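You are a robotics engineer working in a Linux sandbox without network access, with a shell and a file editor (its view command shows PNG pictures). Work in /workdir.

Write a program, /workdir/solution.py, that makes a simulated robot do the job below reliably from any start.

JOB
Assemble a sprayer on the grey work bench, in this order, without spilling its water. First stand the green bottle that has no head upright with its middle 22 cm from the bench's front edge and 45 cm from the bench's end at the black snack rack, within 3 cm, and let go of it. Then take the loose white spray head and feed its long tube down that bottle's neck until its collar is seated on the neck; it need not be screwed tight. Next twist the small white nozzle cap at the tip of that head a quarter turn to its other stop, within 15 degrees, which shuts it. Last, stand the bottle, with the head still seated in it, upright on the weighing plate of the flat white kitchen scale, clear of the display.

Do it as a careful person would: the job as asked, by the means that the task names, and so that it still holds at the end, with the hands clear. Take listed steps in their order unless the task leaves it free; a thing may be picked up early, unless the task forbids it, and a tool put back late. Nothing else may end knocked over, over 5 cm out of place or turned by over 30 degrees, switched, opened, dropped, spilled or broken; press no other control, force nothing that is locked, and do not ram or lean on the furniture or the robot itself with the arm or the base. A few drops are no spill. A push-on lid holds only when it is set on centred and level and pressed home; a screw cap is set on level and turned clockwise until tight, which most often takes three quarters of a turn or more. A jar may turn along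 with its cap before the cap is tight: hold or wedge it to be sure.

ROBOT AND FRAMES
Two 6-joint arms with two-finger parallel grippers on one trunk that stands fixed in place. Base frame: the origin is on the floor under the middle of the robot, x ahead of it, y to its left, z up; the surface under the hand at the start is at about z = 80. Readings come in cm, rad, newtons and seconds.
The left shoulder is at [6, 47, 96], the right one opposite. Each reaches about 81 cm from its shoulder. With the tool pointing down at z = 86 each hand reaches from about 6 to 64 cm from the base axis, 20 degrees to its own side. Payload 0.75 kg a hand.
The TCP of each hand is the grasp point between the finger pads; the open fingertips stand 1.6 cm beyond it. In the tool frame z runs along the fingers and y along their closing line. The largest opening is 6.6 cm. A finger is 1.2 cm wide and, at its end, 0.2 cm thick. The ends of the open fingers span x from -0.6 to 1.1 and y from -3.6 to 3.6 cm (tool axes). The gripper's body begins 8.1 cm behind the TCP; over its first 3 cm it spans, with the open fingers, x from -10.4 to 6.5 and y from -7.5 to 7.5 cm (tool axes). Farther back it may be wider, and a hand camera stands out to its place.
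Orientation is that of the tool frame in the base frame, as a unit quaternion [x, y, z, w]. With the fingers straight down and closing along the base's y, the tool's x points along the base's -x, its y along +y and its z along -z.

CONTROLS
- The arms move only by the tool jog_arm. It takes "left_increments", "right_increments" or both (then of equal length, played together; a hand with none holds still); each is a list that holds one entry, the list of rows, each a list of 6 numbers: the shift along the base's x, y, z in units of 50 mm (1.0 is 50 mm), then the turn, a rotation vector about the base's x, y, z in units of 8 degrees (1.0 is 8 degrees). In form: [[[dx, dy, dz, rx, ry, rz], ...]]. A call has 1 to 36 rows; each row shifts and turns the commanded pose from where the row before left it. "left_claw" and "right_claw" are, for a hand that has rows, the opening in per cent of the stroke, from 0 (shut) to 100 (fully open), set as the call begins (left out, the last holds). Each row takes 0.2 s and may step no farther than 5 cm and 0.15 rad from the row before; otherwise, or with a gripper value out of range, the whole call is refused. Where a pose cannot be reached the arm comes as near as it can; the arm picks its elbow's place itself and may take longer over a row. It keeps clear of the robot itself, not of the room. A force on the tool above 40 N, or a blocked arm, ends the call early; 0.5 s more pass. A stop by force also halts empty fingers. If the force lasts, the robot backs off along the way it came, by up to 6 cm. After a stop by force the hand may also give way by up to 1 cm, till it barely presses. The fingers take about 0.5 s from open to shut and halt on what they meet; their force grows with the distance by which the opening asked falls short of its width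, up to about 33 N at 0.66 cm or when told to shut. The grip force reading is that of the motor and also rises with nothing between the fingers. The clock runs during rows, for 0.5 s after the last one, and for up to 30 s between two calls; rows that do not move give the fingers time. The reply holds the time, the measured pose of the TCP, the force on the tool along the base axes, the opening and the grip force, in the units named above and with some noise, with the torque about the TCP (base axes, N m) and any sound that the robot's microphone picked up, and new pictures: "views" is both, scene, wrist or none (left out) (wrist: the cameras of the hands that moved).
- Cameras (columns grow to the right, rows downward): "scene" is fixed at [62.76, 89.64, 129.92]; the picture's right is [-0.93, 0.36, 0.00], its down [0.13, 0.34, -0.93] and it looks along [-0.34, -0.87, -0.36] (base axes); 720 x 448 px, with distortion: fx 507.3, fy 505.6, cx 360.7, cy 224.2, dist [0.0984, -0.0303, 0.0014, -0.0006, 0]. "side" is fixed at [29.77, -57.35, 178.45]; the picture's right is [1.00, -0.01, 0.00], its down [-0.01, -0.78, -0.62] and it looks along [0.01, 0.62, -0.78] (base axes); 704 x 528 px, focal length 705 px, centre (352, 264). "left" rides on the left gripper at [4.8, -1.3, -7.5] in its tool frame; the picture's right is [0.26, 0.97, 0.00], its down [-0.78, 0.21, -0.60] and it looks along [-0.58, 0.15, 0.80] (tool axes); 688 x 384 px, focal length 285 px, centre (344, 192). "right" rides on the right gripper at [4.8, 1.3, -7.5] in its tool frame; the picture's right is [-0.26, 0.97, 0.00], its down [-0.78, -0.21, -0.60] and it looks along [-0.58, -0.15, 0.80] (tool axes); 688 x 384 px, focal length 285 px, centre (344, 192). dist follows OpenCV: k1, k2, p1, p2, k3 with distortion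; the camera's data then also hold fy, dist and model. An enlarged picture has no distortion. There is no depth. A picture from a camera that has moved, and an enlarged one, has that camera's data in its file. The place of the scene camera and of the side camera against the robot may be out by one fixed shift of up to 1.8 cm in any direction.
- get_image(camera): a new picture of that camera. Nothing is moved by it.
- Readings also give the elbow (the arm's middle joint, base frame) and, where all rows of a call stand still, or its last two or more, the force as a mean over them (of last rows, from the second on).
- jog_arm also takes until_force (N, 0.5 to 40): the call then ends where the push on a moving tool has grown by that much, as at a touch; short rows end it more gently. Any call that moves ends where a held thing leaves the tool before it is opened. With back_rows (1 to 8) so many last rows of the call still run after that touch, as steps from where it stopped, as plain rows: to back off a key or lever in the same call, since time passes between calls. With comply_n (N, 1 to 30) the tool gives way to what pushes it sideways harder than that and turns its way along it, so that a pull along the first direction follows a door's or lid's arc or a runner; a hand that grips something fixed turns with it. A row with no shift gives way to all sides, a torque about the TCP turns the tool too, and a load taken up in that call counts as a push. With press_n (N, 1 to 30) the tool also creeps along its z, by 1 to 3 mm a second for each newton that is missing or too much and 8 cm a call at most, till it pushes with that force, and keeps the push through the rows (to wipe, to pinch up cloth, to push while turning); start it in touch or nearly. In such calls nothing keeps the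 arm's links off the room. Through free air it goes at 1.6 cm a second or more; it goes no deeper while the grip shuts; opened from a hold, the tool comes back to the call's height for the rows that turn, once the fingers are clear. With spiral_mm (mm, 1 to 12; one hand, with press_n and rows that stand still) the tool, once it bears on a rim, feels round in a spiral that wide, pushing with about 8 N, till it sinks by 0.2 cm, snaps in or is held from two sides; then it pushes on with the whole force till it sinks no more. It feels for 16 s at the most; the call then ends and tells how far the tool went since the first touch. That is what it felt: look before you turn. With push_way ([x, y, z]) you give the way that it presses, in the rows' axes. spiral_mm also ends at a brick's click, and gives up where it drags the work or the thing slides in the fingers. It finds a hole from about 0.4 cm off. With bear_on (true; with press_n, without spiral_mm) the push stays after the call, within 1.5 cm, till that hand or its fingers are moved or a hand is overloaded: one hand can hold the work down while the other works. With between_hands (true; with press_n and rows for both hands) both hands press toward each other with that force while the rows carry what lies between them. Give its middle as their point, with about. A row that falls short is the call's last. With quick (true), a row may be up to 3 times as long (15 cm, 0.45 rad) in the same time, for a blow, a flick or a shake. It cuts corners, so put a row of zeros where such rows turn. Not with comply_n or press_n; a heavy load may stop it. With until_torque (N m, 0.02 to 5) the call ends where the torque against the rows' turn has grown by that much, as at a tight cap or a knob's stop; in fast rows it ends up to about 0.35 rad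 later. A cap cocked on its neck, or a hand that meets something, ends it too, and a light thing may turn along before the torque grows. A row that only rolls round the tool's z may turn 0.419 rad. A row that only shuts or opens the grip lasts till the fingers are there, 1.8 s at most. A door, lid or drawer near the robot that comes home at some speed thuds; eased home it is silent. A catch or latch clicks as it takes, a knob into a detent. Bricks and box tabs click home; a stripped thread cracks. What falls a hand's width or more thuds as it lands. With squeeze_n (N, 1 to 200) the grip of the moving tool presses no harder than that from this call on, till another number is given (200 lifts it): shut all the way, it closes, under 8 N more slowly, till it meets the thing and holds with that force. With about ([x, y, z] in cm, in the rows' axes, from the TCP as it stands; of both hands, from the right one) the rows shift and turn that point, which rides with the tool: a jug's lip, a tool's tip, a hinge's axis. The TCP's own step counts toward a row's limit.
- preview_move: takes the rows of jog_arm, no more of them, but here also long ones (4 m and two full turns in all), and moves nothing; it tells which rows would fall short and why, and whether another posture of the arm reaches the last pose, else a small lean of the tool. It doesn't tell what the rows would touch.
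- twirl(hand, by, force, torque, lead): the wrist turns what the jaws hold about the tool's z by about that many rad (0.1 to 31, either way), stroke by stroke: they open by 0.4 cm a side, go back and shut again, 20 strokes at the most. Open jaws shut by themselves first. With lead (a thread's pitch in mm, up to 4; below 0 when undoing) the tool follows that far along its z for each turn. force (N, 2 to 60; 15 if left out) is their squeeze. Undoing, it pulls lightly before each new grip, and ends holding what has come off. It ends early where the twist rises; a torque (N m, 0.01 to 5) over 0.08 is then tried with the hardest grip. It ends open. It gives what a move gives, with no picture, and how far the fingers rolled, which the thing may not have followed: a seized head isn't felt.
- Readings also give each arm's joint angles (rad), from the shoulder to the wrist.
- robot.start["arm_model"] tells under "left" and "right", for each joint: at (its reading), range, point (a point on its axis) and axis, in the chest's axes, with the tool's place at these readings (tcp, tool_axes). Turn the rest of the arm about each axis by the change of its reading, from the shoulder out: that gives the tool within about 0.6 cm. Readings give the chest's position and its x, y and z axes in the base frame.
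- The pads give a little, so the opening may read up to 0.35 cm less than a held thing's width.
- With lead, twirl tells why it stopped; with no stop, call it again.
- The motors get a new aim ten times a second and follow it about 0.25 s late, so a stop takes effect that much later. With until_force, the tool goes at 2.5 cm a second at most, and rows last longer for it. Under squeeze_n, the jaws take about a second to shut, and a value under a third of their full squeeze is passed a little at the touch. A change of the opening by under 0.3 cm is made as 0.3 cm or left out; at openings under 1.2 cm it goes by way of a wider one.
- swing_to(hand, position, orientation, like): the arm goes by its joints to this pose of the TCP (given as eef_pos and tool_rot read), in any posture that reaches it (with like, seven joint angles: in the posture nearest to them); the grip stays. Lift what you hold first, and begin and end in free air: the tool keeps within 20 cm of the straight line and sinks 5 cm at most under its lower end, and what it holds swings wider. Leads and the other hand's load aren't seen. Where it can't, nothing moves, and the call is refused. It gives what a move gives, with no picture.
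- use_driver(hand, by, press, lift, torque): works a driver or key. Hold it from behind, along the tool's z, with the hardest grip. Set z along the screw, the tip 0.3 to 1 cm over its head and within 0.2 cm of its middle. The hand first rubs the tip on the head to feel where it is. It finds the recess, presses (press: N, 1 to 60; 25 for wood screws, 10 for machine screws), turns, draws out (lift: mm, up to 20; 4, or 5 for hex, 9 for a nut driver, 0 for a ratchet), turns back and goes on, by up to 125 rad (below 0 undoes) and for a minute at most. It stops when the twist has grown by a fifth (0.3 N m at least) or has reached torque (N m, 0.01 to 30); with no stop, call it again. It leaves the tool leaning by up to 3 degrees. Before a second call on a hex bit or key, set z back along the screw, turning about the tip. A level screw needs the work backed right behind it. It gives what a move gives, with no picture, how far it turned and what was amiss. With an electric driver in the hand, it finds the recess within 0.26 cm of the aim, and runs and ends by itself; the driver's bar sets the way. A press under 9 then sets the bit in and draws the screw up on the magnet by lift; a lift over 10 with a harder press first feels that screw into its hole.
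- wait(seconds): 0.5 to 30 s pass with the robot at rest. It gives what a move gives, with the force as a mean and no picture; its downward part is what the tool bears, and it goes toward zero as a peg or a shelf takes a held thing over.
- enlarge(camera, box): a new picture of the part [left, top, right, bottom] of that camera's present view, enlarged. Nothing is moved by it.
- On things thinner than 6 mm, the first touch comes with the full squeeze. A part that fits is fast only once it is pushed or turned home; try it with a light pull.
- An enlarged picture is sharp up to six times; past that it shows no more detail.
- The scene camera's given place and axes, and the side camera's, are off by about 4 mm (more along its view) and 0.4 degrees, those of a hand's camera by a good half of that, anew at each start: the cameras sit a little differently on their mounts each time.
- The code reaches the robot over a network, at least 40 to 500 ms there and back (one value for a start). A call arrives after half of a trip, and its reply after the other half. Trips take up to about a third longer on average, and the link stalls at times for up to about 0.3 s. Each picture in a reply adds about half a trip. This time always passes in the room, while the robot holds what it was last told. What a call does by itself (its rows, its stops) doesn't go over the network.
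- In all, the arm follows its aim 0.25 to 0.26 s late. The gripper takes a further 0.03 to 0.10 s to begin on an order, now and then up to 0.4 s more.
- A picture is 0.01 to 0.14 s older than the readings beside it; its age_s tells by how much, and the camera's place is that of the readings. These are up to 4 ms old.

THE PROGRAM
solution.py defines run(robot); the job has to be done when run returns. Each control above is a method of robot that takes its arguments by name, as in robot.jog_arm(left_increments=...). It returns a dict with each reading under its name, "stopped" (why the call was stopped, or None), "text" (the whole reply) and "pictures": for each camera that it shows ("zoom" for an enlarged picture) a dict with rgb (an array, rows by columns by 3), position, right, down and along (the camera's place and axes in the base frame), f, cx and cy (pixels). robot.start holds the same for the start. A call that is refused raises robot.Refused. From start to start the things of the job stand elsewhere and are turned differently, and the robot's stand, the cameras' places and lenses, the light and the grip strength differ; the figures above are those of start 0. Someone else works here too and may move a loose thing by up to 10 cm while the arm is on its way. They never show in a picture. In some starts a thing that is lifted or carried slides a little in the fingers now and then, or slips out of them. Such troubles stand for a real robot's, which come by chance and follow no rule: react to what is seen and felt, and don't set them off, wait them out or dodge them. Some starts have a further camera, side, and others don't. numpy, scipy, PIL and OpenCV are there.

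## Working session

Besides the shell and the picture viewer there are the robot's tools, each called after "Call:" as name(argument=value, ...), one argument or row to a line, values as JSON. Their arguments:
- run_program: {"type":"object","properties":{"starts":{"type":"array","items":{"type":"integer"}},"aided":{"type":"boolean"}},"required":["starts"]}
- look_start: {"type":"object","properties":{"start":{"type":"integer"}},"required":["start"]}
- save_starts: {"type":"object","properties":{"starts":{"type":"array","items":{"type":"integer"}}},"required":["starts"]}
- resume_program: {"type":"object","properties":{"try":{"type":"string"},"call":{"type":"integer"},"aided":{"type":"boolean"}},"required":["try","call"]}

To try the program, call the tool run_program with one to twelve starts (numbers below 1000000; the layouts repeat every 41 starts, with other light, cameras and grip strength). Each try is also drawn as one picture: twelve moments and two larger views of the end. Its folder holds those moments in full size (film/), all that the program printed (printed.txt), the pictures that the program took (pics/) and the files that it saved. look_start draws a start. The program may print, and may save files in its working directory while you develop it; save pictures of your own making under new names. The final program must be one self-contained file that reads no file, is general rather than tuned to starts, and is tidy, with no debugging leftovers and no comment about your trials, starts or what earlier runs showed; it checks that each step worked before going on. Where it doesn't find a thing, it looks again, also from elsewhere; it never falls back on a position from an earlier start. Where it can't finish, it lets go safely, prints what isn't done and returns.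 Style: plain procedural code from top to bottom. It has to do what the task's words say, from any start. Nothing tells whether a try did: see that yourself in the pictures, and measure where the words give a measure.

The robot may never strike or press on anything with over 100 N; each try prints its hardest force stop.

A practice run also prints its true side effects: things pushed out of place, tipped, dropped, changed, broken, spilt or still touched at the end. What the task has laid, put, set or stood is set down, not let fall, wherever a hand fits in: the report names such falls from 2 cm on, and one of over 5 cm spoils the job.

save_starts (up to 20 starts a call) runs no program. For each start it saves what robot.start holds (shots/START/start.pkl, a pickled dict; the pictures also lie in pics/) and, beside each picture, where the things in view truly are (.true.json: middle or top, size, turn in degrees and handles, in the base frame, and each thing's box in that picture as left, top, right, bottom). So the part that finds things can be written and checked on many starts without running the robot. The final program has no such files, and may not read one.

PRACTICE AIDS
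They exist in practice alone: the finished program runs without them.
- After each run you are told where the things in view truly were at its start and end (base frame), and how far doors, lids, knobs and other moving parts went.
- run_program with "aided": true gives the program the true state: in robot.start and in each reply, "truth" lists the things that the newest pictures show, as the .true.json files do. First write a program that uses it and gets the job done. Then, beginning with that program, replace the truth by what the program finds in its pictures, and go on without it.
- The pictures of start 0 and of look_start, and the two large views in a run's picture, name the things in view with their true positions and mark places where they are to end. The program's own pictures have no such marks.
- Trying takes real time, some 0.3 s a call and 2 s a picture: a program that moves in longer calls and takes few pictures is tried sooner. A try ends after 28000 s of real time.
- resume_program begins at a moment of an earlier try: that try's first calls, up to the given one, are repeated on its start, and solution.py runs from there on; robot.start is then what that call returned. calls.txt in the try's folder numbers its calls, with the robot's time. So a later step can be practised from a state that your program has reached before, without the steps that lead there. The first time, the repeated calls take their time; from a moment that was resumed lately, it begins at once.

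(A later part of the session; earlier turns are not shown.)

Call:
run_program(
  starts=[3,22],
  aided=true,
)

```text
start 3: the program ran to its end; ended at 235 s after 126 calls; force stops 0; side effects: none; picture: runs/012_start3/film.png
truly, at the start (base frame, cm): green spray bottle middle [61.0, 10.2, 87.1], turned -44.0 degrees; strip for the arms' bases top [40.0, -24.0, 80.0], turned -90.0 degrees; hooded spray head middle [31.3, 35.2, 82.5], turned -93.0 degrees; green bottle's nozzle middle [31.0, 28.9, 89.6], turned to 90.0 degrees (shut 0.0, open 90.0); kitchen scale pan top [42.6, -17.0, 81.8], turned -90.0 degrees; trigger middle [31.2, 32.0, 87.8], turned to -0.0 degrees (shut 0.0, open 20.0); kitchen scale tare button middle [32.2, -22.5, 81.9], slid to -0.0 (shut 0.0, open 0.2); kitchen scale middle [40.8, -17.0, 80.9], turned -90.0 degrees
truly, at the end (base frame, cm): green spray bottle middle [50.4, 6.8, 87.1], turned -53.0 degrees; strip for the arms' bases top [40.0, -24.0, 80.0], turned -90.0 degrees; hooded spray head middle [50.2, 7.5, 90.7], turned -75.0 degrees; green bottle's nozzle middle [48.9, 12.6, 98.7], turned to 90.0 degrees (shut 0.0, open 90.0); kitchen scale pan top [42.6, -17.0, 81.8], turned -90.0 degrees; trigger middle [49.2, 11.7, 95.2], turned to -0.0 degrees (shut 0.0, open 20.0); kitchen scale middle [40.8, -17.0, 80.9], turned -90.0 degrees; kitchen scale tare button middle [32.2, -22.5, 81.9], slid to -0.0 (shut 0.0, open 0.2); cleaning cloth middle [68.2, 36.3, 80.3], its own corners [[56.6, 47.1, 80.5], [57.2, 25.4, 80.3], [79.2, 25.9, 80.3], [78.6, 47.7, 80.3]], 100% lying open
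truly, parts that move: green bottle's nozzle turns from 0 (shut) to 90 (open) degrees: 90 at the start, 90 to 90 on the way, 90 at the end; trigger turns from 0 (shut) to 20 (open) degrees: -0 at the start, -0 to -0 on the way, -0 at the end; kitchen scale tare button slides from 0 (shut) to 2 (open) mm: -0 at the start, -0 to -0 on the way, -0 at the end; trigger turns from 0 (shut) to 20 (open) degrees: -0 at the start, -0 to -0 on the way, -0 at the end; trigger turns from 0 (shut) to 20 (open) degrees: -0 at the start, -0 to -0 on the way, -0 at the end; clear bottle's nozzle turns from 0 (shut) to 90 (open) degrees: 90 at the start, 90 to 90 on the way, 90 at the end; trigger turns from 0 (shut) to 20 (open) degrees: -0 at the start, -0 to -0 on the way, -0 at the end; top black drawer unit drawer slides from 0 (shut) to 485 (open) mm: 0 at the start, 0 to 0 on the way, 0 at the end

start 22: the program ran to its end; ended at 103 s after 49 calls; force stops 0; side effects: bench sprayer green/cap on the floor; picture: runs/012_start22/film.png
truly, at the start (base frame, cm): green spray bottle middle [69.1, 15.3, 87.1], turned 39.0 degrees; strip for the arms' bases top [45.0, -19.0, 80.0], turned -90.0 degrees; hooded spray head middle [42.1, 41.2, 82.0], turned 160.0 degrees; green bottle's nozzle middle [44.4, 32.0, 81.3], turned to 90.0 degrees (shut 0.0, open 90.0); kitchen scale pan top [47.9, -12.0, 81.8], turned -90.0 degrees; kitchen scale tare button middle [37.5, -17.5, 81.9], slid to -0.0 (shut 0.0, open 0.2); kitchen scale middle [46.1, -12.0, 80.9], turned -90.0 degrees; trigger middle [44.6, 35.5, 81.6], turned to -0.0 degrees (shut 0.0, open 20.0)
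truly, at the end (base frame, cm): green spray bottle middle [54.2, 10.4, 87.1], turned 30.0 degrees; strip for the arms' bases top [45.0, -19.0, 80.0], turned -90.0 degrees; hooded spray head middle [4.9, 68.8, 2.0], turned 31.0 degrees; green bottle's nozzle middle [4.4, 59.3, 1.3], turned to 90.0 degrees (shut 0.0, open 90.0); kitchen scale pan top [47.9, -12.0, 81.8], turned -90.0 degrees; kitchen scale tare button middle [37.5, -17.5, 81.9], slid to -0.0 (shut 0.0, open 0.2)
truly, parts that move: green bottle's nozzle turns from 0 (shut) to 90 (open) degrees: 90 at the start, 90 to 90 on the way, 90 at the end; kitchen scale tare button slides from 0 (shut) to 2 (open) mm: -0 at the start, -0 to -0 on the way, -0 at the end; trigger turns from 0 (shut) to 20 (open) degrees: -0 at the start, -0 to -0 on the way, -0 at the end; trigger turns from 0 (shut) to 20 (open) degrees: -0 at the start, -0 to -0 on the way, -0 at the end; pink bottle's nozzle turns from 0 (shut) to 90 (open) degrees: 90 at the start, 90 to 90 on the way, 90 at the end; clear bottle's nozzle turns from 0 (shut) to 90 (open) degrees: 90 at the start, 90 to 90 on the way, 90 at the end; trigger turns from 0 (shut) to 20 (open) degrees: -0 at the start, -0 to -0 on the way, -0 at the end; trigger turns from 0 (shut) to 20 (open) degrees: -0 at the start, -0 to -0 on the way, -0 at the end
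Not done: seat the head in the bottle
```

```bash
cd /workdir && cat runs/012_start3/notes.txt; echo; cat runs/012_start22/notes.txt; ls runs/012_start3 runs/012_start22
```

```text
[7 t=9 r=14] see survey bottle: bottle 0.57/129 [ 1.6  1.1  0.   0.   0.  -0. ] eye [ 0.   0.  -0.1 -2.5  1.1  0.4]
[7 t=9 r=15] see survey bottle: bottle 0.55/126 [1.1 0.4 0.  0.  0.  0. ] eye [ 0.   0.  -0.1 -2.7  1.5 -0.3]
[7 t=9 r=16] see survey bottle: bottle 0.54/130 [ 1.2 -0.5 -0.   0.   0.   0. ] eye [-0.   0.   0.1 -1.4 -2.4 -0.2]
[7 t=9 r=20] see survey head: head 0.67/219 [-0.   1.1  0.2  1.3  1.5  1. ] eye [ 0.   0.  -0.3 -0.9  2.  -0. ]
[7 t=9 r=23] see survey head: head 0.71/208 [-0.1 -0.4  0.2 -0.5  0.7  1.2] eye [ 0.   0.  -0.3 -2.5  1.6 -0. ]
[7 t=9 r=27] see survey head: head 0.62/189 [-1.1  0.8  0.   1.   2.2  1.1] eye [-0.  -0.  -0.   0.  -0.4 -0.1]
[7 t=9 r=28] see survey front: edge 0.65/72 eye [ 0.  -0.   0.   0.2 -0.  -0.4]
[7 t=9 r=29] see survey front: edge 0.74/113 eye [ 0.   0.   0.   0.  -0.  -0.1]
[7 t=9 r=30] see survey front: edge 0.66/93 eye [ 0.   0.   0.   0.  -0.  -0.1]
[7 t=9 r=31] see survey end: edge 0.44/76 eye [ 0.   0.  -0.   0.   0.   0.1]
[7 t=9 r=31] see survey: bottle 0.57/129 bottle 0.55/126 bottle 0.54/130 head 0.67/219 head 0.71/208 head 0.62/189 edge 0.65/72 edge 0.74/113 edge 0.66/93 edge 0.44/76
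[7 t=9 r=31] check spot w 6.60 6.60 F [ 8.  3. 11.] [ 9.  6. 10.] TRUE bottle [61.  10.2 80. ] tilt 0 spot err [0.7 0.2 0. ] bottle-spot [12.   4.2  0. ]
[7 t=9 r=32] plan bottle 0.26 [ 0.87  0.35  1.25 -1.02  0.89 -1.92]
[10 t=33 r=57] see close in 4: bottle 0.54/105 [-0.3 -0.3  0.   0.  -0.   0. ] eye [ 0.   0.  -0.7 -1.   2.  -0.2]
[12 t=34 r=61] see close in 0: bottle 0.50/96 [-0.4 -0.3  0.   0.1 -0.   0. ] eye [ 0.   0.  -0.7 -1.1  2.4 -0.2]
[15 t=40 r=68] check grip w 2.58 6.60 F [-14.  17.   2.] [9. 6. 9.] TRUE bottle [61.1 10.4 80. ] tilt 0
[17 t=44 r=75] check over w 2.58 6.60 F [ 12. -16.  -7.] [9. 5. 9.] TRUE bottle [49.9  6.5 81.2] tilt 0
[18 t=46 r=79] check down w 2.58 6.60 F [ 1. -1. 10.] [ 8.  5. 10.] TRUE bottle [49.9  6.4 80. ] tilt 0
[21 t=50 r=87] see placed: bottle 0.52/103 [-0.4 -0.3  0.   0.  -0.  -0. ] eye [ 0.   0.  -0.5 -0.   4.   0.4]
[23 t=54 r=93] check placed w 6.60 6.60 F [ 1.  1. -9.] [8. 5. 9.] TRUE bottle [49.9  6.4 80. ] tilt 0 spot err [0.7 0.2 0. ] bottle-spot [0.9 0.4 0. ]
[23 t=54 r=95] plan head 0.33 106.76 [ 0.49 -0.2   1.57  0.17  1.7   2.04] (array([-1.  ,  0.  , -0.09]), array([-0.09, -0.  ,  1.  ]))
[26 t=62 r=106] see close in 4: head 0.69/150 [ 0.   0.5  0.3  0.5  1.  -0.1] eye [ 0.  -0.  -0.1 -1.6 -0.1  0.6]
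[28 t=64 r=111] see close in 0: head 0.68/128 [ 0.1  0.3  0.3  0.5  0.6 -0.2] eye [ 0.  -0.  -0.1 -1.7  0.1  0.6]
[31 t=69 r=122] check grip head w 2.40 6.60 F [0. 1. 7.] [ 8.  5. 10.] TRUE bottle [49.9  6.4 80. ] tilt 0 tcp in head [ 1.75 -0.06  4.36]
[32 t=73 r=130] check lifted w 2.40 6.60 F [-11.   7. -11.] [8. 4. 9.] TRUE bottle [49.9  6.4 80. ] tilt 0
[32 t=73 r=130] plan watch 0.27 [ 1.24  0.38  0.98 -0.35  1.5   0.62]
[37 t=80 r=146] see watch bottle: bottle 0.48/121 [ 0.7  0.8  0.  -0.  -0.  -0. ] eye [-0.  -0.  -0.2  2.8  2.6  0.3]
[37 t=80 r=148] see watch head: head 0.62/198 [-0.4  0.1  0.8 -2.4 -3.5 -3. ] eye [ 0.  -0.1 -0.1 -0.2  0.8 -0.7]
[39 t=86 r=159] see watch bottle: bottle 0.47/124 [-0.4  0.8 -0.   0.  -0.  -0. ] eye [-0.  -0.   0.6  5.6  1.6 -0.1]
[39 t=86 r=161] see watch head: head 0.58/183 [-0.5 -0.7 -1.4 -3.2 -2.1  0.7] eye [-0.   0.   0.1  1.  -0.  -0.5]
[39 t=86 r=161] see watch: bottle 0.48/120 head 0.58/210 bottle 0.46/122 head 0.59/182
[39 t=86 r=161] check watch w 2.40 6.60 F [ 2. -2.  5.] [-18. -10. -10.] TRUE bottle [49.9  6.4 80. ] tilt 0 rel [ 0.51 -0.81 15.71] fit-true [-0.23  0.05  0.19] [ 0.3 -0.6  0.4] 
[39 t=86 r=161] stage 14.60 miss 0.21 gap [1.31 3.19] off seat [ 0.8  15.91]
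[46 t=96 r=184] see watch bottle: bottle 0.48/124 [-0.3  0.9 -0.   0.  -0.1 -0. ] eye [ 0.  -0.   0.5  5.8  1.8 -0.1]
[46 t=96 r=185] see watch head: head 0.60/150 [-0.3 -1.2 -0.9 -2.4 -2.6  1.5] eye [ 0.   0.1  0.1  2.1 -0.7 -0.3]
[48 t=102 r=200] see watch bottle: bottle 0.45/121 [ 0.6  0.7 -0.  -0.  -0.1 -0. ] eye [-0.  -0.  -0.4  2.9  2.6  0.2]
[48 t=102 r=202] see watch head: head 0.59/178 [-0.5 -0.1  1.2 -3.  -2.6  3. ] eye [ 0.1 -0.  -0.1 -0.4  0.1 -0.1]
[48 t=102 r=202] see watch: bottle 0.46/120 head 0.59/145 bottle 0.45/117 head 0.56/174
[48 t=102 r=202] check watch w 2.40 6.60 F [ 16. -10.  -3.] [ -7. -19. -10.] TRUE bottle [49.9  6.4 80. ] tilt 0 rel [ 0.34 -0.48 10.  ] fit-true [-0.27 -0.01 -0.01] [ 0.1 -0.2  2. ] 
[48 t=102 r=202] stage 10 miss 0.12 gap [0.13 1.24] off seat [0.5  9.99]
[55 t=113 r=228] see watch bottle: bottle 0.49/123 [ 0.2  1.  -0.  -0.  -0.1 -0. ] eye [-0.  -0.  -0.6  3.4  2.   0.4]
[55 t=113 r=230] see watch head: head 0.51/130 [-0.1  0.   0.9 -4.5 -5.4  3.2] eye [ 0.  -0.1 -0.  -1.  -0.2 -1.2]
[57 t=118 r=240] see watch bottle: bottle 0.46/124 [-0.8  0.4 -0.   0.  -0.1 -0. ] eye [ 0.  -0.   0.6  5.4  2.3 -0.1]
[57 t=118 r=241] see watch head: head 0.45/98 [-0.4 -1.2 -1.3 -5.5 -3.2  1.9] eye [ 0.  -0.1  0.2 -0.4 -0.5 -1. ]
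[57 t=118 r=241] see watch: bottle 0.50/117 head 0.48/130 bottle 0.46/117 head 0.49/97
[57 t=118 r=241] check watch w 2.40 6.60 F [ 9. -4. -8.] [-17. -12.  -6.] TRUE bottle [49.9  6.4 80. ] tilt 0 rel [0.21 0.04 1.95] fit-true [-0.07 -0.04  0.06] [-0.5 -0.5  2.2] 
[57 t=118 r=241] stage 2 miss 0.14 gap [0.14 0.6 ] off seat [0.14 2.  ]
[65 t=129 r=269] see watch bottle: bottle 0.45/124 [-0.9  0.3 -0.   0.  -0.2 -0. ] eye [ 0.  -0.   0.7  4.7  2.3  0.2]
[65 t=129 r=270] see watch head: head 0.48/90 [-0.4 -1.2 -1.2 -5.7 -2.4  1.7] eye [ 0.  -0.   0.2 -0.3 -0.6 -0.9]
[67 t=134 r=285] see watch bottle: bottle 0.47/123 [ 0.1  0.9 -0.  -0.  -0.1  0. ] eye [-0.  -0.  -0.5  3.1  2.3  0.4]
[67 t=134 r=287] see watch head: head 0.49/123 [-0.   0.3  0.8 -3.5 -5.2  4.7] eye [ 0.  -0.1 -0.1 -0.4  0.2 -0.1]
[67 t=134 r=287] see watch: bottle 0.46/109 head 0.48/93 bottle 0.49/107 head 0.47/128
[67 t=134 r=287] check watch w 2.40 6.60 F [ 1. -1. 13.] [ -8. -20.  -5.] TRUE bottle [50.   6.3 80. ] tilt 0 rel [ 0.15 -0.01  0.81] fit-true [-0.07 -0.03  0.11] [-0.8  0.1  2.4] 
[67 t=134 r=287] stage 0 miss 0.09 gap [0.92 1.88] off seat [0.09 0.92]
[74 t=144 r=310] see watch bottle: bottle 0.49/123 [ 0.2  1.  -0.  -0.  -0.2  0. ] eye [-0.  -0.  -0.5  3.4  2.   0.4]
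[74 t=144 r=312] see watch head: head 0.50/129 [-0.   0.3  0.7 -3.2 -5.7  2.7] eye [-0.  -0.1 -0.1 -0.3  0.3 -0.6]
[76 t=149 r=324] see watch bottle: bottle 0.48/125 [-0.8  0.4 -0.   0.  -0.2 -0. ] eye [ 0.  -0.   0.6  5.1  2.2 -0.1]
[76 t=149 r=325] see watch head: head 0.44/91 [-0.6 -1.  -1.3 -5.7 -3.   2.4] eye [ 0.  -0.   0.2 -0.3 -0.5 -0.3]
[76 t=149 r=325] see watch: bottle 0.49/115 head 0.46/129 bottle 0.48/117 head 0.47/95
[76 t=149 r=325] check watch w 2.40 6.60 F [ 2. -2.  5.] [-18. -12.  -6.] TRUE bottle [50.   6.3 80. ] tilt 0 rel [0.06 0.03 1.85] fit-true [-0.08 -0.04  0.11] [-0.2 -0.2  1.6] 
[76 t=149 r=325] stage 2 miss 0.02 gap [0.05 0.77] off seat [0.02 1.96]
[82 t=158 r=350] see watch bottle: bottle 0.44/124 [-0.9  0.2 -0.  -0.  -0.2  0. ] eye [ 0.  -0.   0.6  4.6  2.6 -0. ]
[82 t=158 r=351] see watch head: head 0.44/93 [-0.5 -1.2 -1.1 -5.9 -2.7  1.2] eye [ 0.  -0.   0.2 -0.2 -0.7 -1. ]
[84 t=162 r=364] see watch bottle: bottle 0.47/123 [ 0.1  0.9 -0.  -0.  -0.2  0. ] eye [-0.  -0.  -0.5  3.   2.4  0.5]
[84 t=162 r=365] see watch head: head 0.49/124 [-0.   0.1  0.9 -3.3 -5.8  3.6] eye [-0.  -0.1 -0.1 -0.3  0.2 -0.8]
[84 t=162 r=365] see watch: bottle 0.46/110 head 0.47/97 bottle 0.48/109 head 0.46/124
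[84 t=162 r=365] check watch w 2.40 6.60 F [ 3. -2. 14.] [ -8. -20.  -5.] TRUE bottle [50.1  6.2 80. ] tilt 0 rel [0.32 0.2  0.71] fit-true [-0.12 -0.07  0.12] [-0.7  0.1  2. ] 
[84 t=162 r=365] stage 0 miss 0.24 gap [0.87 2.05] off seat [0.24 0.84]
[92 t=173 r=393] see watch bottle: bottle 0.48/123 [ 0.1  0.9 -0.  -0.  -0.3  0. ] eye [-0.  -0.  -0.5  3.   2.2  0.4]
[92 t=173 r=395] see watch head: head 0.53/130 [-0.1  0.2  0.8 -3.5 -4.8  3.6] eye [ 0.  -0.1 -0.1 -0.3  0.3 -0.8]
[94 t=178 r=405] see watch bottle: bottle 0.48/125 [-0.8  0.3 -0.  -0.  -0.3  0. ] eye [ 0.  -0.   0.6  4.9  2.   0. ]
[94 t=178 r=407] see watch head: head 0.45/91 [-0.5 -1.1 -1.2 -5.9 -2.7  1.5] eye [ 0.  -0.   0.2 -0.4 -0.5 -0.9]
[94 t=178 r=407] see watch: bottle 0.48/119 head 0.49/130 bottle 0.47/118 head 0.48/95
[94 t=178 r=407] check watch w 2.40 6.60 F [ 2. -1. -8.] [-19. -12.  -6.] TRUE bottle [50.1  6.2 80. ] tilt 0 rel [0.01 0.04 2.05] fit-true [-0.15 -0.06  0.14] [-0.9 -0.1  2.2] 
[94 t=178 r=407] stage 2 miss 0.14 gap [0.24 0.53] off seat [0.14 2.19]
[102 t=189 r=434] see watch bottle: bottle 0.43/124 [-0.7  0.1 -0.1 -0.  -0.3  0. ] eye [ 0.  -0.   0.6  4.3  1.7 -0. ]
[102 t=189 r=435] see watch head: head 0.47/96 [-0.7 -0.8 -0.9 -3.9 -2.1  2.7] eye [ 0.   0.1  0.1  1.4  0.2 -0.1]
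[104 t=194 r=466] see watch bottle: bottle 0.46/123 [-0.1  0.7 -0.  -0.  -0.3  0. ] eye [-0.  -0.  -0.4  2.4  2.7  0.3]
[104 t=194 r=467] see watch head: head 0.46/119 [ 0.1  0.3  0.9 -2.6 -6.7  5.5] eye [-0.  -0.1  0.  -0.5 -0.1 -0.2]
[104 t=194 r=467] see watch: bottle 0.38/107 head 0.49/97 bottle 0.46/104 head 0.49/122
[104 t=194 r=467] check watch w 2.40 6.60 F [-1.  2.  7.] [ -8. -20.  -6.] TRUE bottle [50.2  6.2 80. ] tilt 0 rel [ 0.07 -0.03  0.  ] fit-true [-0.24  0.13  0.35] [-1.  -1.4  2.2] 
[104 t=194 r=467] stage 0 miss 0.20 gap [0.4  1.72] off seat [0.2  0.35]
[112 t=204 r=597] see watch bottle: bottle 0.47/121 [-0.8  0.2 -1.9 -0.1 -0.3  0. ] eye [ 0.  -0.  -1.5  0.4  5.5 -0.1]
[112 t=204 r=598] see watch head: head 0.51/131 [-0.   0.1  0.9 -3.3 -5.8  2. ] eye [-0.  -0.1 -0.  -0.4  0.  -1.4]
[114 t=210 r=673] see watch bottle: bottle 0.46/123 [-0.7 -0.8 -1.9 -0.1 -0.3  0. ] eye [ 0.   0.  -0.4  1.1  1.7  0.1]
[114 t=210 r=674] see watch head: head 0.43/97 [-0.5 -0.6 -0.9 -2.2 -3.1  2. ] eye [ 0.1  0.1  0.1  1.5 -0.8 -0.4]
[114 t=210 r=674] see watch: bottle 0.49/105 head 0.48/126 bottle 0.49/106 head 0.46/95
[114 t=210 r=674] check watch w 2.40 6.60 F [-15.   9.  -0.] [-18. -11.  -6.] TRUE bottle [50.3  6.2 81.9] tilt 1 rel [ 0.09 -0.14 -0.01] fit-true [-0.21  0.12  0.31] [-2.2 -0.4  1.8] 
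[114 t=210 r=674] stage 2 miss 0.12 gap [1.7  1.48] off seat [0.12 0.3 ]
[119 t=218 r=755] see watch bottle: bottle 0.44/124 [-0.9 -0.  -0.5 -0.1 -0.3  0. ] eye [ 0.  -0.   0.5  3.4  2.4 -0.2]
[119 t=218 r=756] see watch head: head 0.49/91 [-0.7 -1.1 -1.5 -4.7 -2.6  3.2] eye [ 0.   0.   0.  -0.3  0.1 -0.3]
[121 t=223 r=771] see watch bottle: bottle 0.47/123 [-0.   0.  -0.5 -0.1 -0.3  0. ] eye [-0.  -0.  -0.5 -0.4  2.7  0.1]
[121 t=223 r=772] see watch head: head 0.49/108 [-0.3 -0.1  0.4 -3.8 -7.2  5.2] eye [ 0.  -0.1 -0.2 -0.9  1.4 -1. ]
[121 t=223 r=772] see watch: bottle 0.46/101 head 0.48/97 bottle 0.50/102 head 0.48/125
[121 t=223 r=772] check watch w 2.40 6.60 F [ 3. -4.  3.] [ -8. -19.  -6.] TRUE bottle [50.4  6.5 80.5] tilt 3 rel [ 0.06 -0.35  0.03] fit-true [-0.    0.31  0.05] [-3.  -0.1  3.1] 
[121 t=223 r=772] stage 0 miss 0.07 gap [0.11 0.75] off seat [0.07 0.08]
[126 t=234 r=815] check seated w 6.60 6.60 F [-3. -0. -8.] [-11. -24. -12.] TRUE bottle [50.4  6.8 80. ] tilt 0 rel [-0.03 -0.03  0.  ] fit-true [ 0.08 -0.02  0.08] [-0.1  0.1  3. ] 

[7 t=8 r=14] see survey bottle: bottle 0.33/130 [ 1.9  1.6 -0.   0.   0.  -0. ] eye [-0.   0.   0.  -2.5 -0.8  0.4]
[7 t=8 r=15] see survey bottle: bottle 0.26/131 [ 2.   3.7 -0.  -0.   0.  -0. ] eye [ 0.  -0.   0.   0.7 -0.7  0. ]
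[7 t=8 r=16] see survey bottle: bottle 0.35/134 [ 2.7  0.1 -0.  -0.   0.  -0. ] eye [-0.  -0.   0.   0.5 -1.2  0.4]
[7 t=8 r=19] see survey head: head 0.54/165 [-2.5  1.1  0.2  0.5  1.6  2.3] eye [ 0.   0.  -0.3 -1.3  2.1  0.3]
[7 t=8 r=22] see survey head: head 0.46/129 [-2.1 -0.1  0.2 -0.9  2.   0.9] eye [ 0.   0.  -0.2 -2.4  1.3 -0.1]
[7 t=8 r=26] see survey head: head 0.53/229 [-0.9 -0.2  0.2  0.5 -1.4  3. ] eye [ 0.  -0.  -0.1  0.6  1.1  0.1]
[7 t=8 r=27] see survey front: edge 0.62/74 eye [ 0.   0.   0.   0.1 -0.  -0.2]
[7 t=8 r=28] see survey front: edge 0.70/115 eye [ 0.   0.   0.   0.1 -0.  -0.2]
[7 t=8 r=29] see survey front: edge 0.69/150 eye [ 0.   0.   0.  -0.1 -0.   0.4]
[7 t=8 r=30] see survey end: edge 0.60/92 eye [ 0.  -0.   0.  -0.  -0.  -0.3]
[7 t=8 r=30] see survey: bottle 0.35/134 head 0.54/165 head 0.46/129 head 0.53/229 edge 0.62/74 edge 0.70/115 edge 0.69/150 edge 0.60/92
[7 t=8 r=30] check spot w 6.60 6.60 F [ 8.  2. 10.] [ 9.  6. 11.] TRUE bottle [69.1 15.3 80. ] tilt 0 spot err [0.32 0.08 0.  ] bottle-spot [15.1  4.3  0. ]
[7 t=8 r=32] plan bottle 0.27 [ 0.76  0.46  1.24 -1.45  0.81 -1.56]
[10 t=32 r=56] see close in 4: bottle 0.35/116 [-0.1  0.7 -0.  -0.  -0.  -0. ] eye [ 0.  -0.  -0.2  0.5  1.5 -0. ]
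[12 t=34 r=59] see close in 0: bottle 0.38/108 [-0.1  0.7  0.  -0.   0.   0. ] eye [ 0.  -0.  -0.4  1.4  1.2 -0.2]
[16 t=40 r=67] check grip w 2.59 6.60 F [12. -9. -1.] [ 9.  5. 10.] TRUE bottle [69.  15.3 80. ] tilt 0
[18 t=44 r=75] check over w 2.59 6.60 F [ 13. -14. -10.] [ 9.  6. 10.] TRUE bottle [54.3 10.5 81.1] tilt 1
[19 t=46 r=78] check down w 2.59 6.60 F [-1.  2.  9.] [ 9.  6. 11.] TRUE bottle [54.2 10.4 80. ] tilt 0
[22 t=49 r=83] see placed: bottle 0.44/116 [ 0.3  0.8  0.  -0.   0.   0. ] eye [-0.  -0.  -0.4  1.6  0.2 -0.1]
[24 t=53 r=89] check placed w 6.60 6.60 F [ 1. -4. -8.] [10.  5. 11.] TRUE bottle [54.2 10.4 80. ] tilt 0 spot err [0.32 0.08 0.  ] bottle-spot [ 0.2 -0.6  0. ]
[24 t=53 r=92] plan head 0.50 113.57 [ 0.31 -0.02  1.36 -0.06  1.79  1.52] (array([ 0., -1.,  0.]), array([0., 0., 1.]))
[27 t=61 r=104] see close in 4: head 0.67/174 [-0.4  0.2  0.7 -1.  -1.8  1.2] eye [-0.  -0.  -0.   0.3  1.1 -0.7]
[30 t=64 r=110] see close in 0: head 0.67/153 [-0.2  0.2  0.6 -1.1 -2.   1.2] eye [-0.  -0.   0.   0.3  1.2 -0.7]
[32 t=68 r=117] check grip head w 3.26 6.60 F [ 3. -2. 11.] [ 9.  6. 10.] TRUE bottle [54.2 10.4 80. ] tilt 0 tcp in head [-0.16  1.02  0.31]
[33 t=72 r=126] check lifted w 3.26 6.60 F [-14.   5. -12.] [ 9.  6. 11.] TRUE bottle [54.2 10.4 80. ] tilt 0
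[33 t=72 r=126] plan watch inf None
[33 t=72 r=127] swing refused left [ 54.45  10.22 112.6 ] it found no way there; nothing moved
[38 t=80 r=140] check seated w 6.58 6.60 F [ 3. -0.  3.] [11.  4.  9.] TRUE bottle [54.2 10.4 80. ] tilt 0 rel [-13.72  28.67  18.82] fit-true [ -0.45  -0.65 -29.88] [-1.  -2.  -0.1] STALE
[44 t=87 r=155] see survey bottle: bottle 0.32/59 [-0.2  2.3  0.  -0.   0.   0. ] eye [ 0.  -0.  -0.   0.7 -0.8 -0.5]
[44 t=87 r=156] see survey bottle: bottle 0.30/119 [ 1.2  1.8 -0.   0.   0.  -0. ] eye [-0.   0.   0.  -1.4 -0.6  0.3]
[44 t=87 r=157] see survey bottle: bottle 0.34/131 [ 4.7 -4.1 -0.  -0.   0.   0. ] eye [-0.   0.   0.1 -0.8 -2.5 -0.3]
[44 t=87 r=157] see survey head:
[44 t=87 r=157] see survey head:
[44 t=87 r=161] see survey head: head 0.21/61 [ 28.4   8.8 -30.4 163.3  59.7   6.3] eye [-0.  -0.   0.  -0.3 -0.3  0.1]
[44 t=87 r=162] see survey front: edge 0.57/56 eye [ 0.   0.   0.   0.1  0.  -0.2]
[44 t=87 r=163] see survey front: edge 0.67/96 eye [ 0.   0.   0.  -0.1 -0.   0.2]
[44 t=87 r=164] see survey front: edge 0.57/67 eye [ 0.  0.  0. -0. -0.  0.]
[44 t=87 r=165] see survey end: edge 0.29/55 eye [-0.  -0.   0.  -0.  -0.  -0.3]
[44 t=87 r=165] see survey: bottle 0.34/131 edge 0.57/56 edge 0.67/96 edge 0.57/67
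[48 t=103 r=191] see survey bottle: bottle 0.33/122 [ 1.5  1.4 -0.   0.   0.  -0. ] eye [-0.   0.   0.  -2.  -0.6  0.2]
[48 t=103 r=192] see survey bottle: bottle 0.38/129 [ 4.4 -2.6 -0.  -0.   0.  -0. ] eye [-0.   0.   0.1 -1.1 -2.6  0.3]
[48 t=103 r=192] see survey head:
[48 t=103 r=192] see survey head:
[48 t=103 r=193] see survey front: edge 0.66/92 eye [ 0.   0.   0.   0.1 -0.  -0.2]
[48 t=103 r=194] see survey front: edge 0.71/150 eye [ 0.   0.   0.  -0.1 -0.   0.4]
[48 t=103 r=195] see survey end: edge 0.71/118 eye [ 0.  -0.  -0.  -0.   0.  -0.3]
[48 t=103 r=195] see survey: bottle 0.33/122 bottle 0.38/129 edge 0.66/92 edge 0.71/150 edge 0.71/118
runs/012_start22:
calls.txt
film
film.png
log.pkl
notes.txt
o007_survey_0.jpg
o007_survey_1.jpg
o007_survey_2.jpg
o010_close_in_4_0.jpg
o012_close_in_0_0.jpg
o022_placed_0.jpg
o027_close_in_4_0.jpg
o030_close_in_0_0.jpg
o044_survey_0.jpg
o044_survey_1.jpg
o044_survey_2.jpg
o048_survey_0.jpg
o048_survey_1.jpg
pics
printed.txt
solution.py

runs/012_start3:
calls.txt
film
film.png
log.pkl
notes.txt
o007_survey_0.jpg
o007_survey_1.jpg
o007_survey_2.jpg
o010_close_in_4_0.jpg
o012_close_in_0_0.jpg
o021_placed_0.jpg
o026_close_in_4_0.jpg
o028_close_in_0_0.jpg
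o039_watch_0.jpg
o039_watch_1.jpg
o048_watch_0.jpg
o048_watch_1.jpg
o057_watch_0.jpg
o057_watch_1.jpg
o067_watch_0.jpg
o067_watch_1.jpg
o076_watch_0.jpg
o076_watch_1.jpg
o084_watch_0.jpg
o084_watch_1.jpg
o094_watch_0.jpg
o094_watch_1.jpg
o104_watch_0.jpg
o104_watch_1.jpg
o114_watch_0.jpg
o114_watch_1.jpg
o121_watch_0.jpg
o121_watch_1.jpg
pics
printed.txt
solution.py
```

View /workdir/runs/012_start22/film.png

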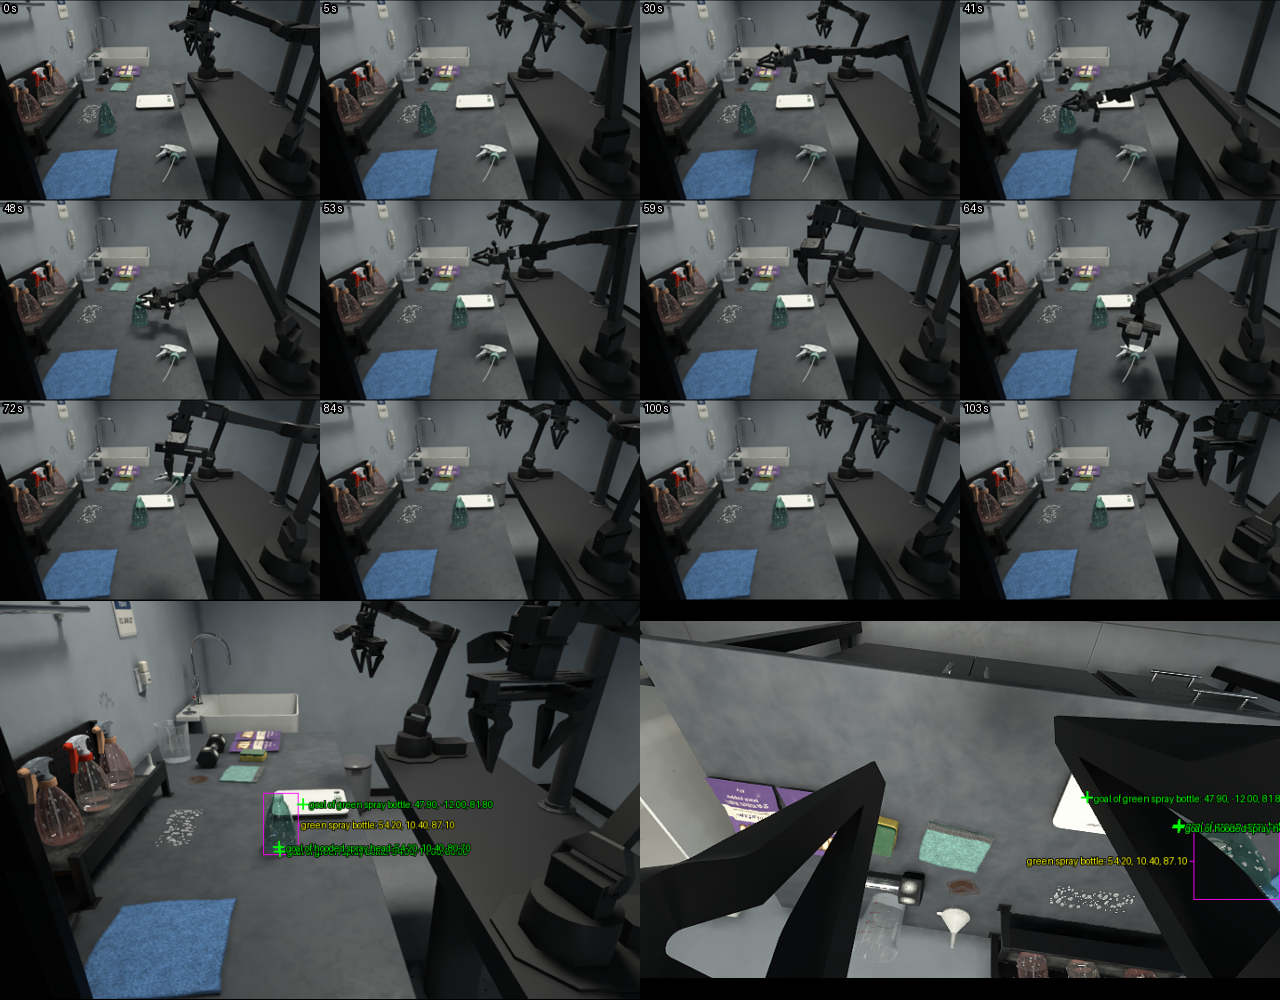

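```bash
cd /workdir && cat dev/off.py dev/mont.py && python3 - <<'E'
import cv2,numpy as np
d='runs/012_start3/'
ims=[]
for n in ['o057_watch_0','o057_watch_1','o067_watch_0','o067_watch_1','o104_watch_0','o104_watch_1']:
    im=cv2.imread(d+n+'.jpg'); ims.append(cv2.resize(im[70:310,244:444],None,fx=2.2,fy=2.2,interpolation=cv2.INTER_CUBIC))
cv2.imwrite('pics/m.png',np.vstack([np.hstack(ims[0::2]),np.hstack(ims[1::2])]))
E
sed -n 30,42p runs/012_start22/calls.txt | cut -c1-260
```

```text
import pickle, time, sys, glob
def note(*a): pass
def record(*a,**k): pass
for f in sorted(glob.glob('/workdir/src/[0-3]*.py')): exec(open(f).read())
sys.path.insert(0,'/workdir/dev')
from mont import mont
np.set_printoptions(precision=2, suppress=True, linewidth=220)
def truth_of(t):
    T={}
    for x in t: T.setdefault(x['name'],[]).append(x)
    o={}
    if 'green spray bottle' in T:
        b=T['green spray bottle'][0]; o['bottle']=frame(np.array(b['centre'])-[0,0,7.1]); o['tilt']=b['tilt']
    if "green bottle's nozzle" in T and 'trigger' in T:
        n=T["green bottle's nozzle"][0]; tr=min(T['trigger'],key=lambda a:norm(np.array(a['pivot'])-n['pivot']))
        x=unit(n['axis']); y=np.array(tr['axis'],float); y=unit(y-x*(x@y))
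        o['head']=frame(n['pivot'],np.c_[x,y,np.cross(x,y)])@frame([-5.5,0,-5.3]); o['nozzle']=n['now']
    if 'kitchen scale pan' in T: o['scale']=frame(np.array(T['kitchen scale pan'][0]['top'])-[0,0,1.8])
    if "strip for the arms' bases" in T:
        s=T["strip for the arms' bases"][0]['top']; o['corner']=np.array([s[0]-13,s[1]+75,80.])
    return o
def tool_of(r,h): return frame(r[h+'_eef_pos'],Rotation.from_quat(r[h+'_tool_rot']).as_matrix())
def load(run):
    """list of (call index, camera, picture, reading, truth)"""
    L=pickle.load(open(f'/workdir/runs/{run}/log.pkl','rb')); out=[]; tr={}; reading=None
    for i,(n,k,r) in enumerate(L):
        if 'left_eef_pos' in r: reading=r
        if 'truth' in r: tr={**tr,**truth_of(r['truth'])}
        for c,p in (r.get('pictures') or {}).items():
            out.append(dict(i=i,cam=k['camera'] if c=='zoom' else c,zoom=c=='zoom',pic=p,reading=reading,truth=tr,tag=r.get('tag')))
    return out
def mkview(e,balance=None):
    h=e['cam']; p=e['pic']
    if balance is None: balance=white_balance(p['rgb'])
    if h in HANDS:
        T=tool_of(e['reading'],h); eye=body(fingers(e['reading'][h+'_gripper_width']),T,HAND_SPREAD)
    else:
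        T=frame(p['position']); eye=body([],T,(1,1,1,.4,.4,.4))
    return view_of(p,eye,inv(T)@camera_pose(p),balance)
def draw(view,sightings,crop=None,gain=.7,out=520,dots=True):
    im=(255*(view['rgb'][...,::-1]/255.)**gain).astype(np.uint8); H,W=im.shape[:2]
    sightings=[s for s in sightings if len(s['points'])]
    allp=[project(view,carry(s['thing']['pose'],s['points']))[0] for s in sightings]
    if crop and allp:
        P=np.vstack(allp); c=(P.min(0)+P.max(0))/2; r=(P.max(0)-P.min(0)).max()/2*crop+6
        k=out/(2*r); M=np.array([[k,0,out/2-k*c[0]],[0,k,out/2-k*c[1]]]); sz=(out,out)
    else:
        k=out/W; M=np.array([[k,0,0],[0,k,0.]]); sz=(out,int(H*k))
    im=cv2.warpAffine(im,M,sz,flags=cv2.INTER_CUBIC)
    if dots:
      for s,P in zip(sightings,allp):
        for p,w in zip(P@M[:,:2].T+M[:,2],s['weights']):
            cv2.circle(im,(int(p[0]*8),int(p[1]*8)),8,(0,255,255) if w>.3 else (0,0,255),-1,cv2.LINE_AA,3)
    return im
def err(a,b): return np.r_[a[:3,3]-b[:3,3],np.degrees(turn_of(a@inv(b)))]
def sheet(ims,labels,cols,w=None,name='m'):
    mont(ims,f'/workdir/pics/{name}.png',cols,w or ims[0].shape[1],labels)
import cv2,sys,numpy as np
def mont(files,out,cols=3,w=660,labels=None):
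    ims=[]
    for i,f in enumerate(files):
        im=cv2.imread(f) if isinstance(f,str) else f
        h=int(im.shape[0]*w/im.shape[1])
        im=cv2.resize(im,(w,h),interpolation=cv2.INTER_AREA if w<im.shape[1] else cv2.INTER_CUBIC)
        lab=labels[i] if labels else (f[-40:] if isinstance(f,str) else str(i))
        cv2.putText(im,lab,(5,15),0,0.5,(0,255,255),1)
        ims.append(im)
    H=max(i.shape[0] for i in ims)
    ims=[np.pad(i,((0,H-i.shape[0]),(0,0),(0,0))) for i in ims]
    while len(ims)%cols: ims.append(np.zeros_like(ims[0]))
    cv2.imwrite(out,np.vstack([np.hstack(ims[i:i+cols]) for i in range(0,len(ims),cols)]))
if __name__=='__main__':
    mont(sys.argv[4:],sys.argv[1],int(sys.argv[2]),int(sys.argv[3]))
30 64.3 s get_image
31 66.2 s jog_arm
32 68.2 s jog_arm
33 72.2 s jog_arm
34 74.5 s jog_arm
35 76.1 s jog_arm
36 78.1 s jog_arm
37 79.3 s jog_arm
38 80.4 s jog_arm
39 82.0 s swing_to
40 82.1 s get_image
41 83.6 s swing_to
42 83.7 s get_image
```

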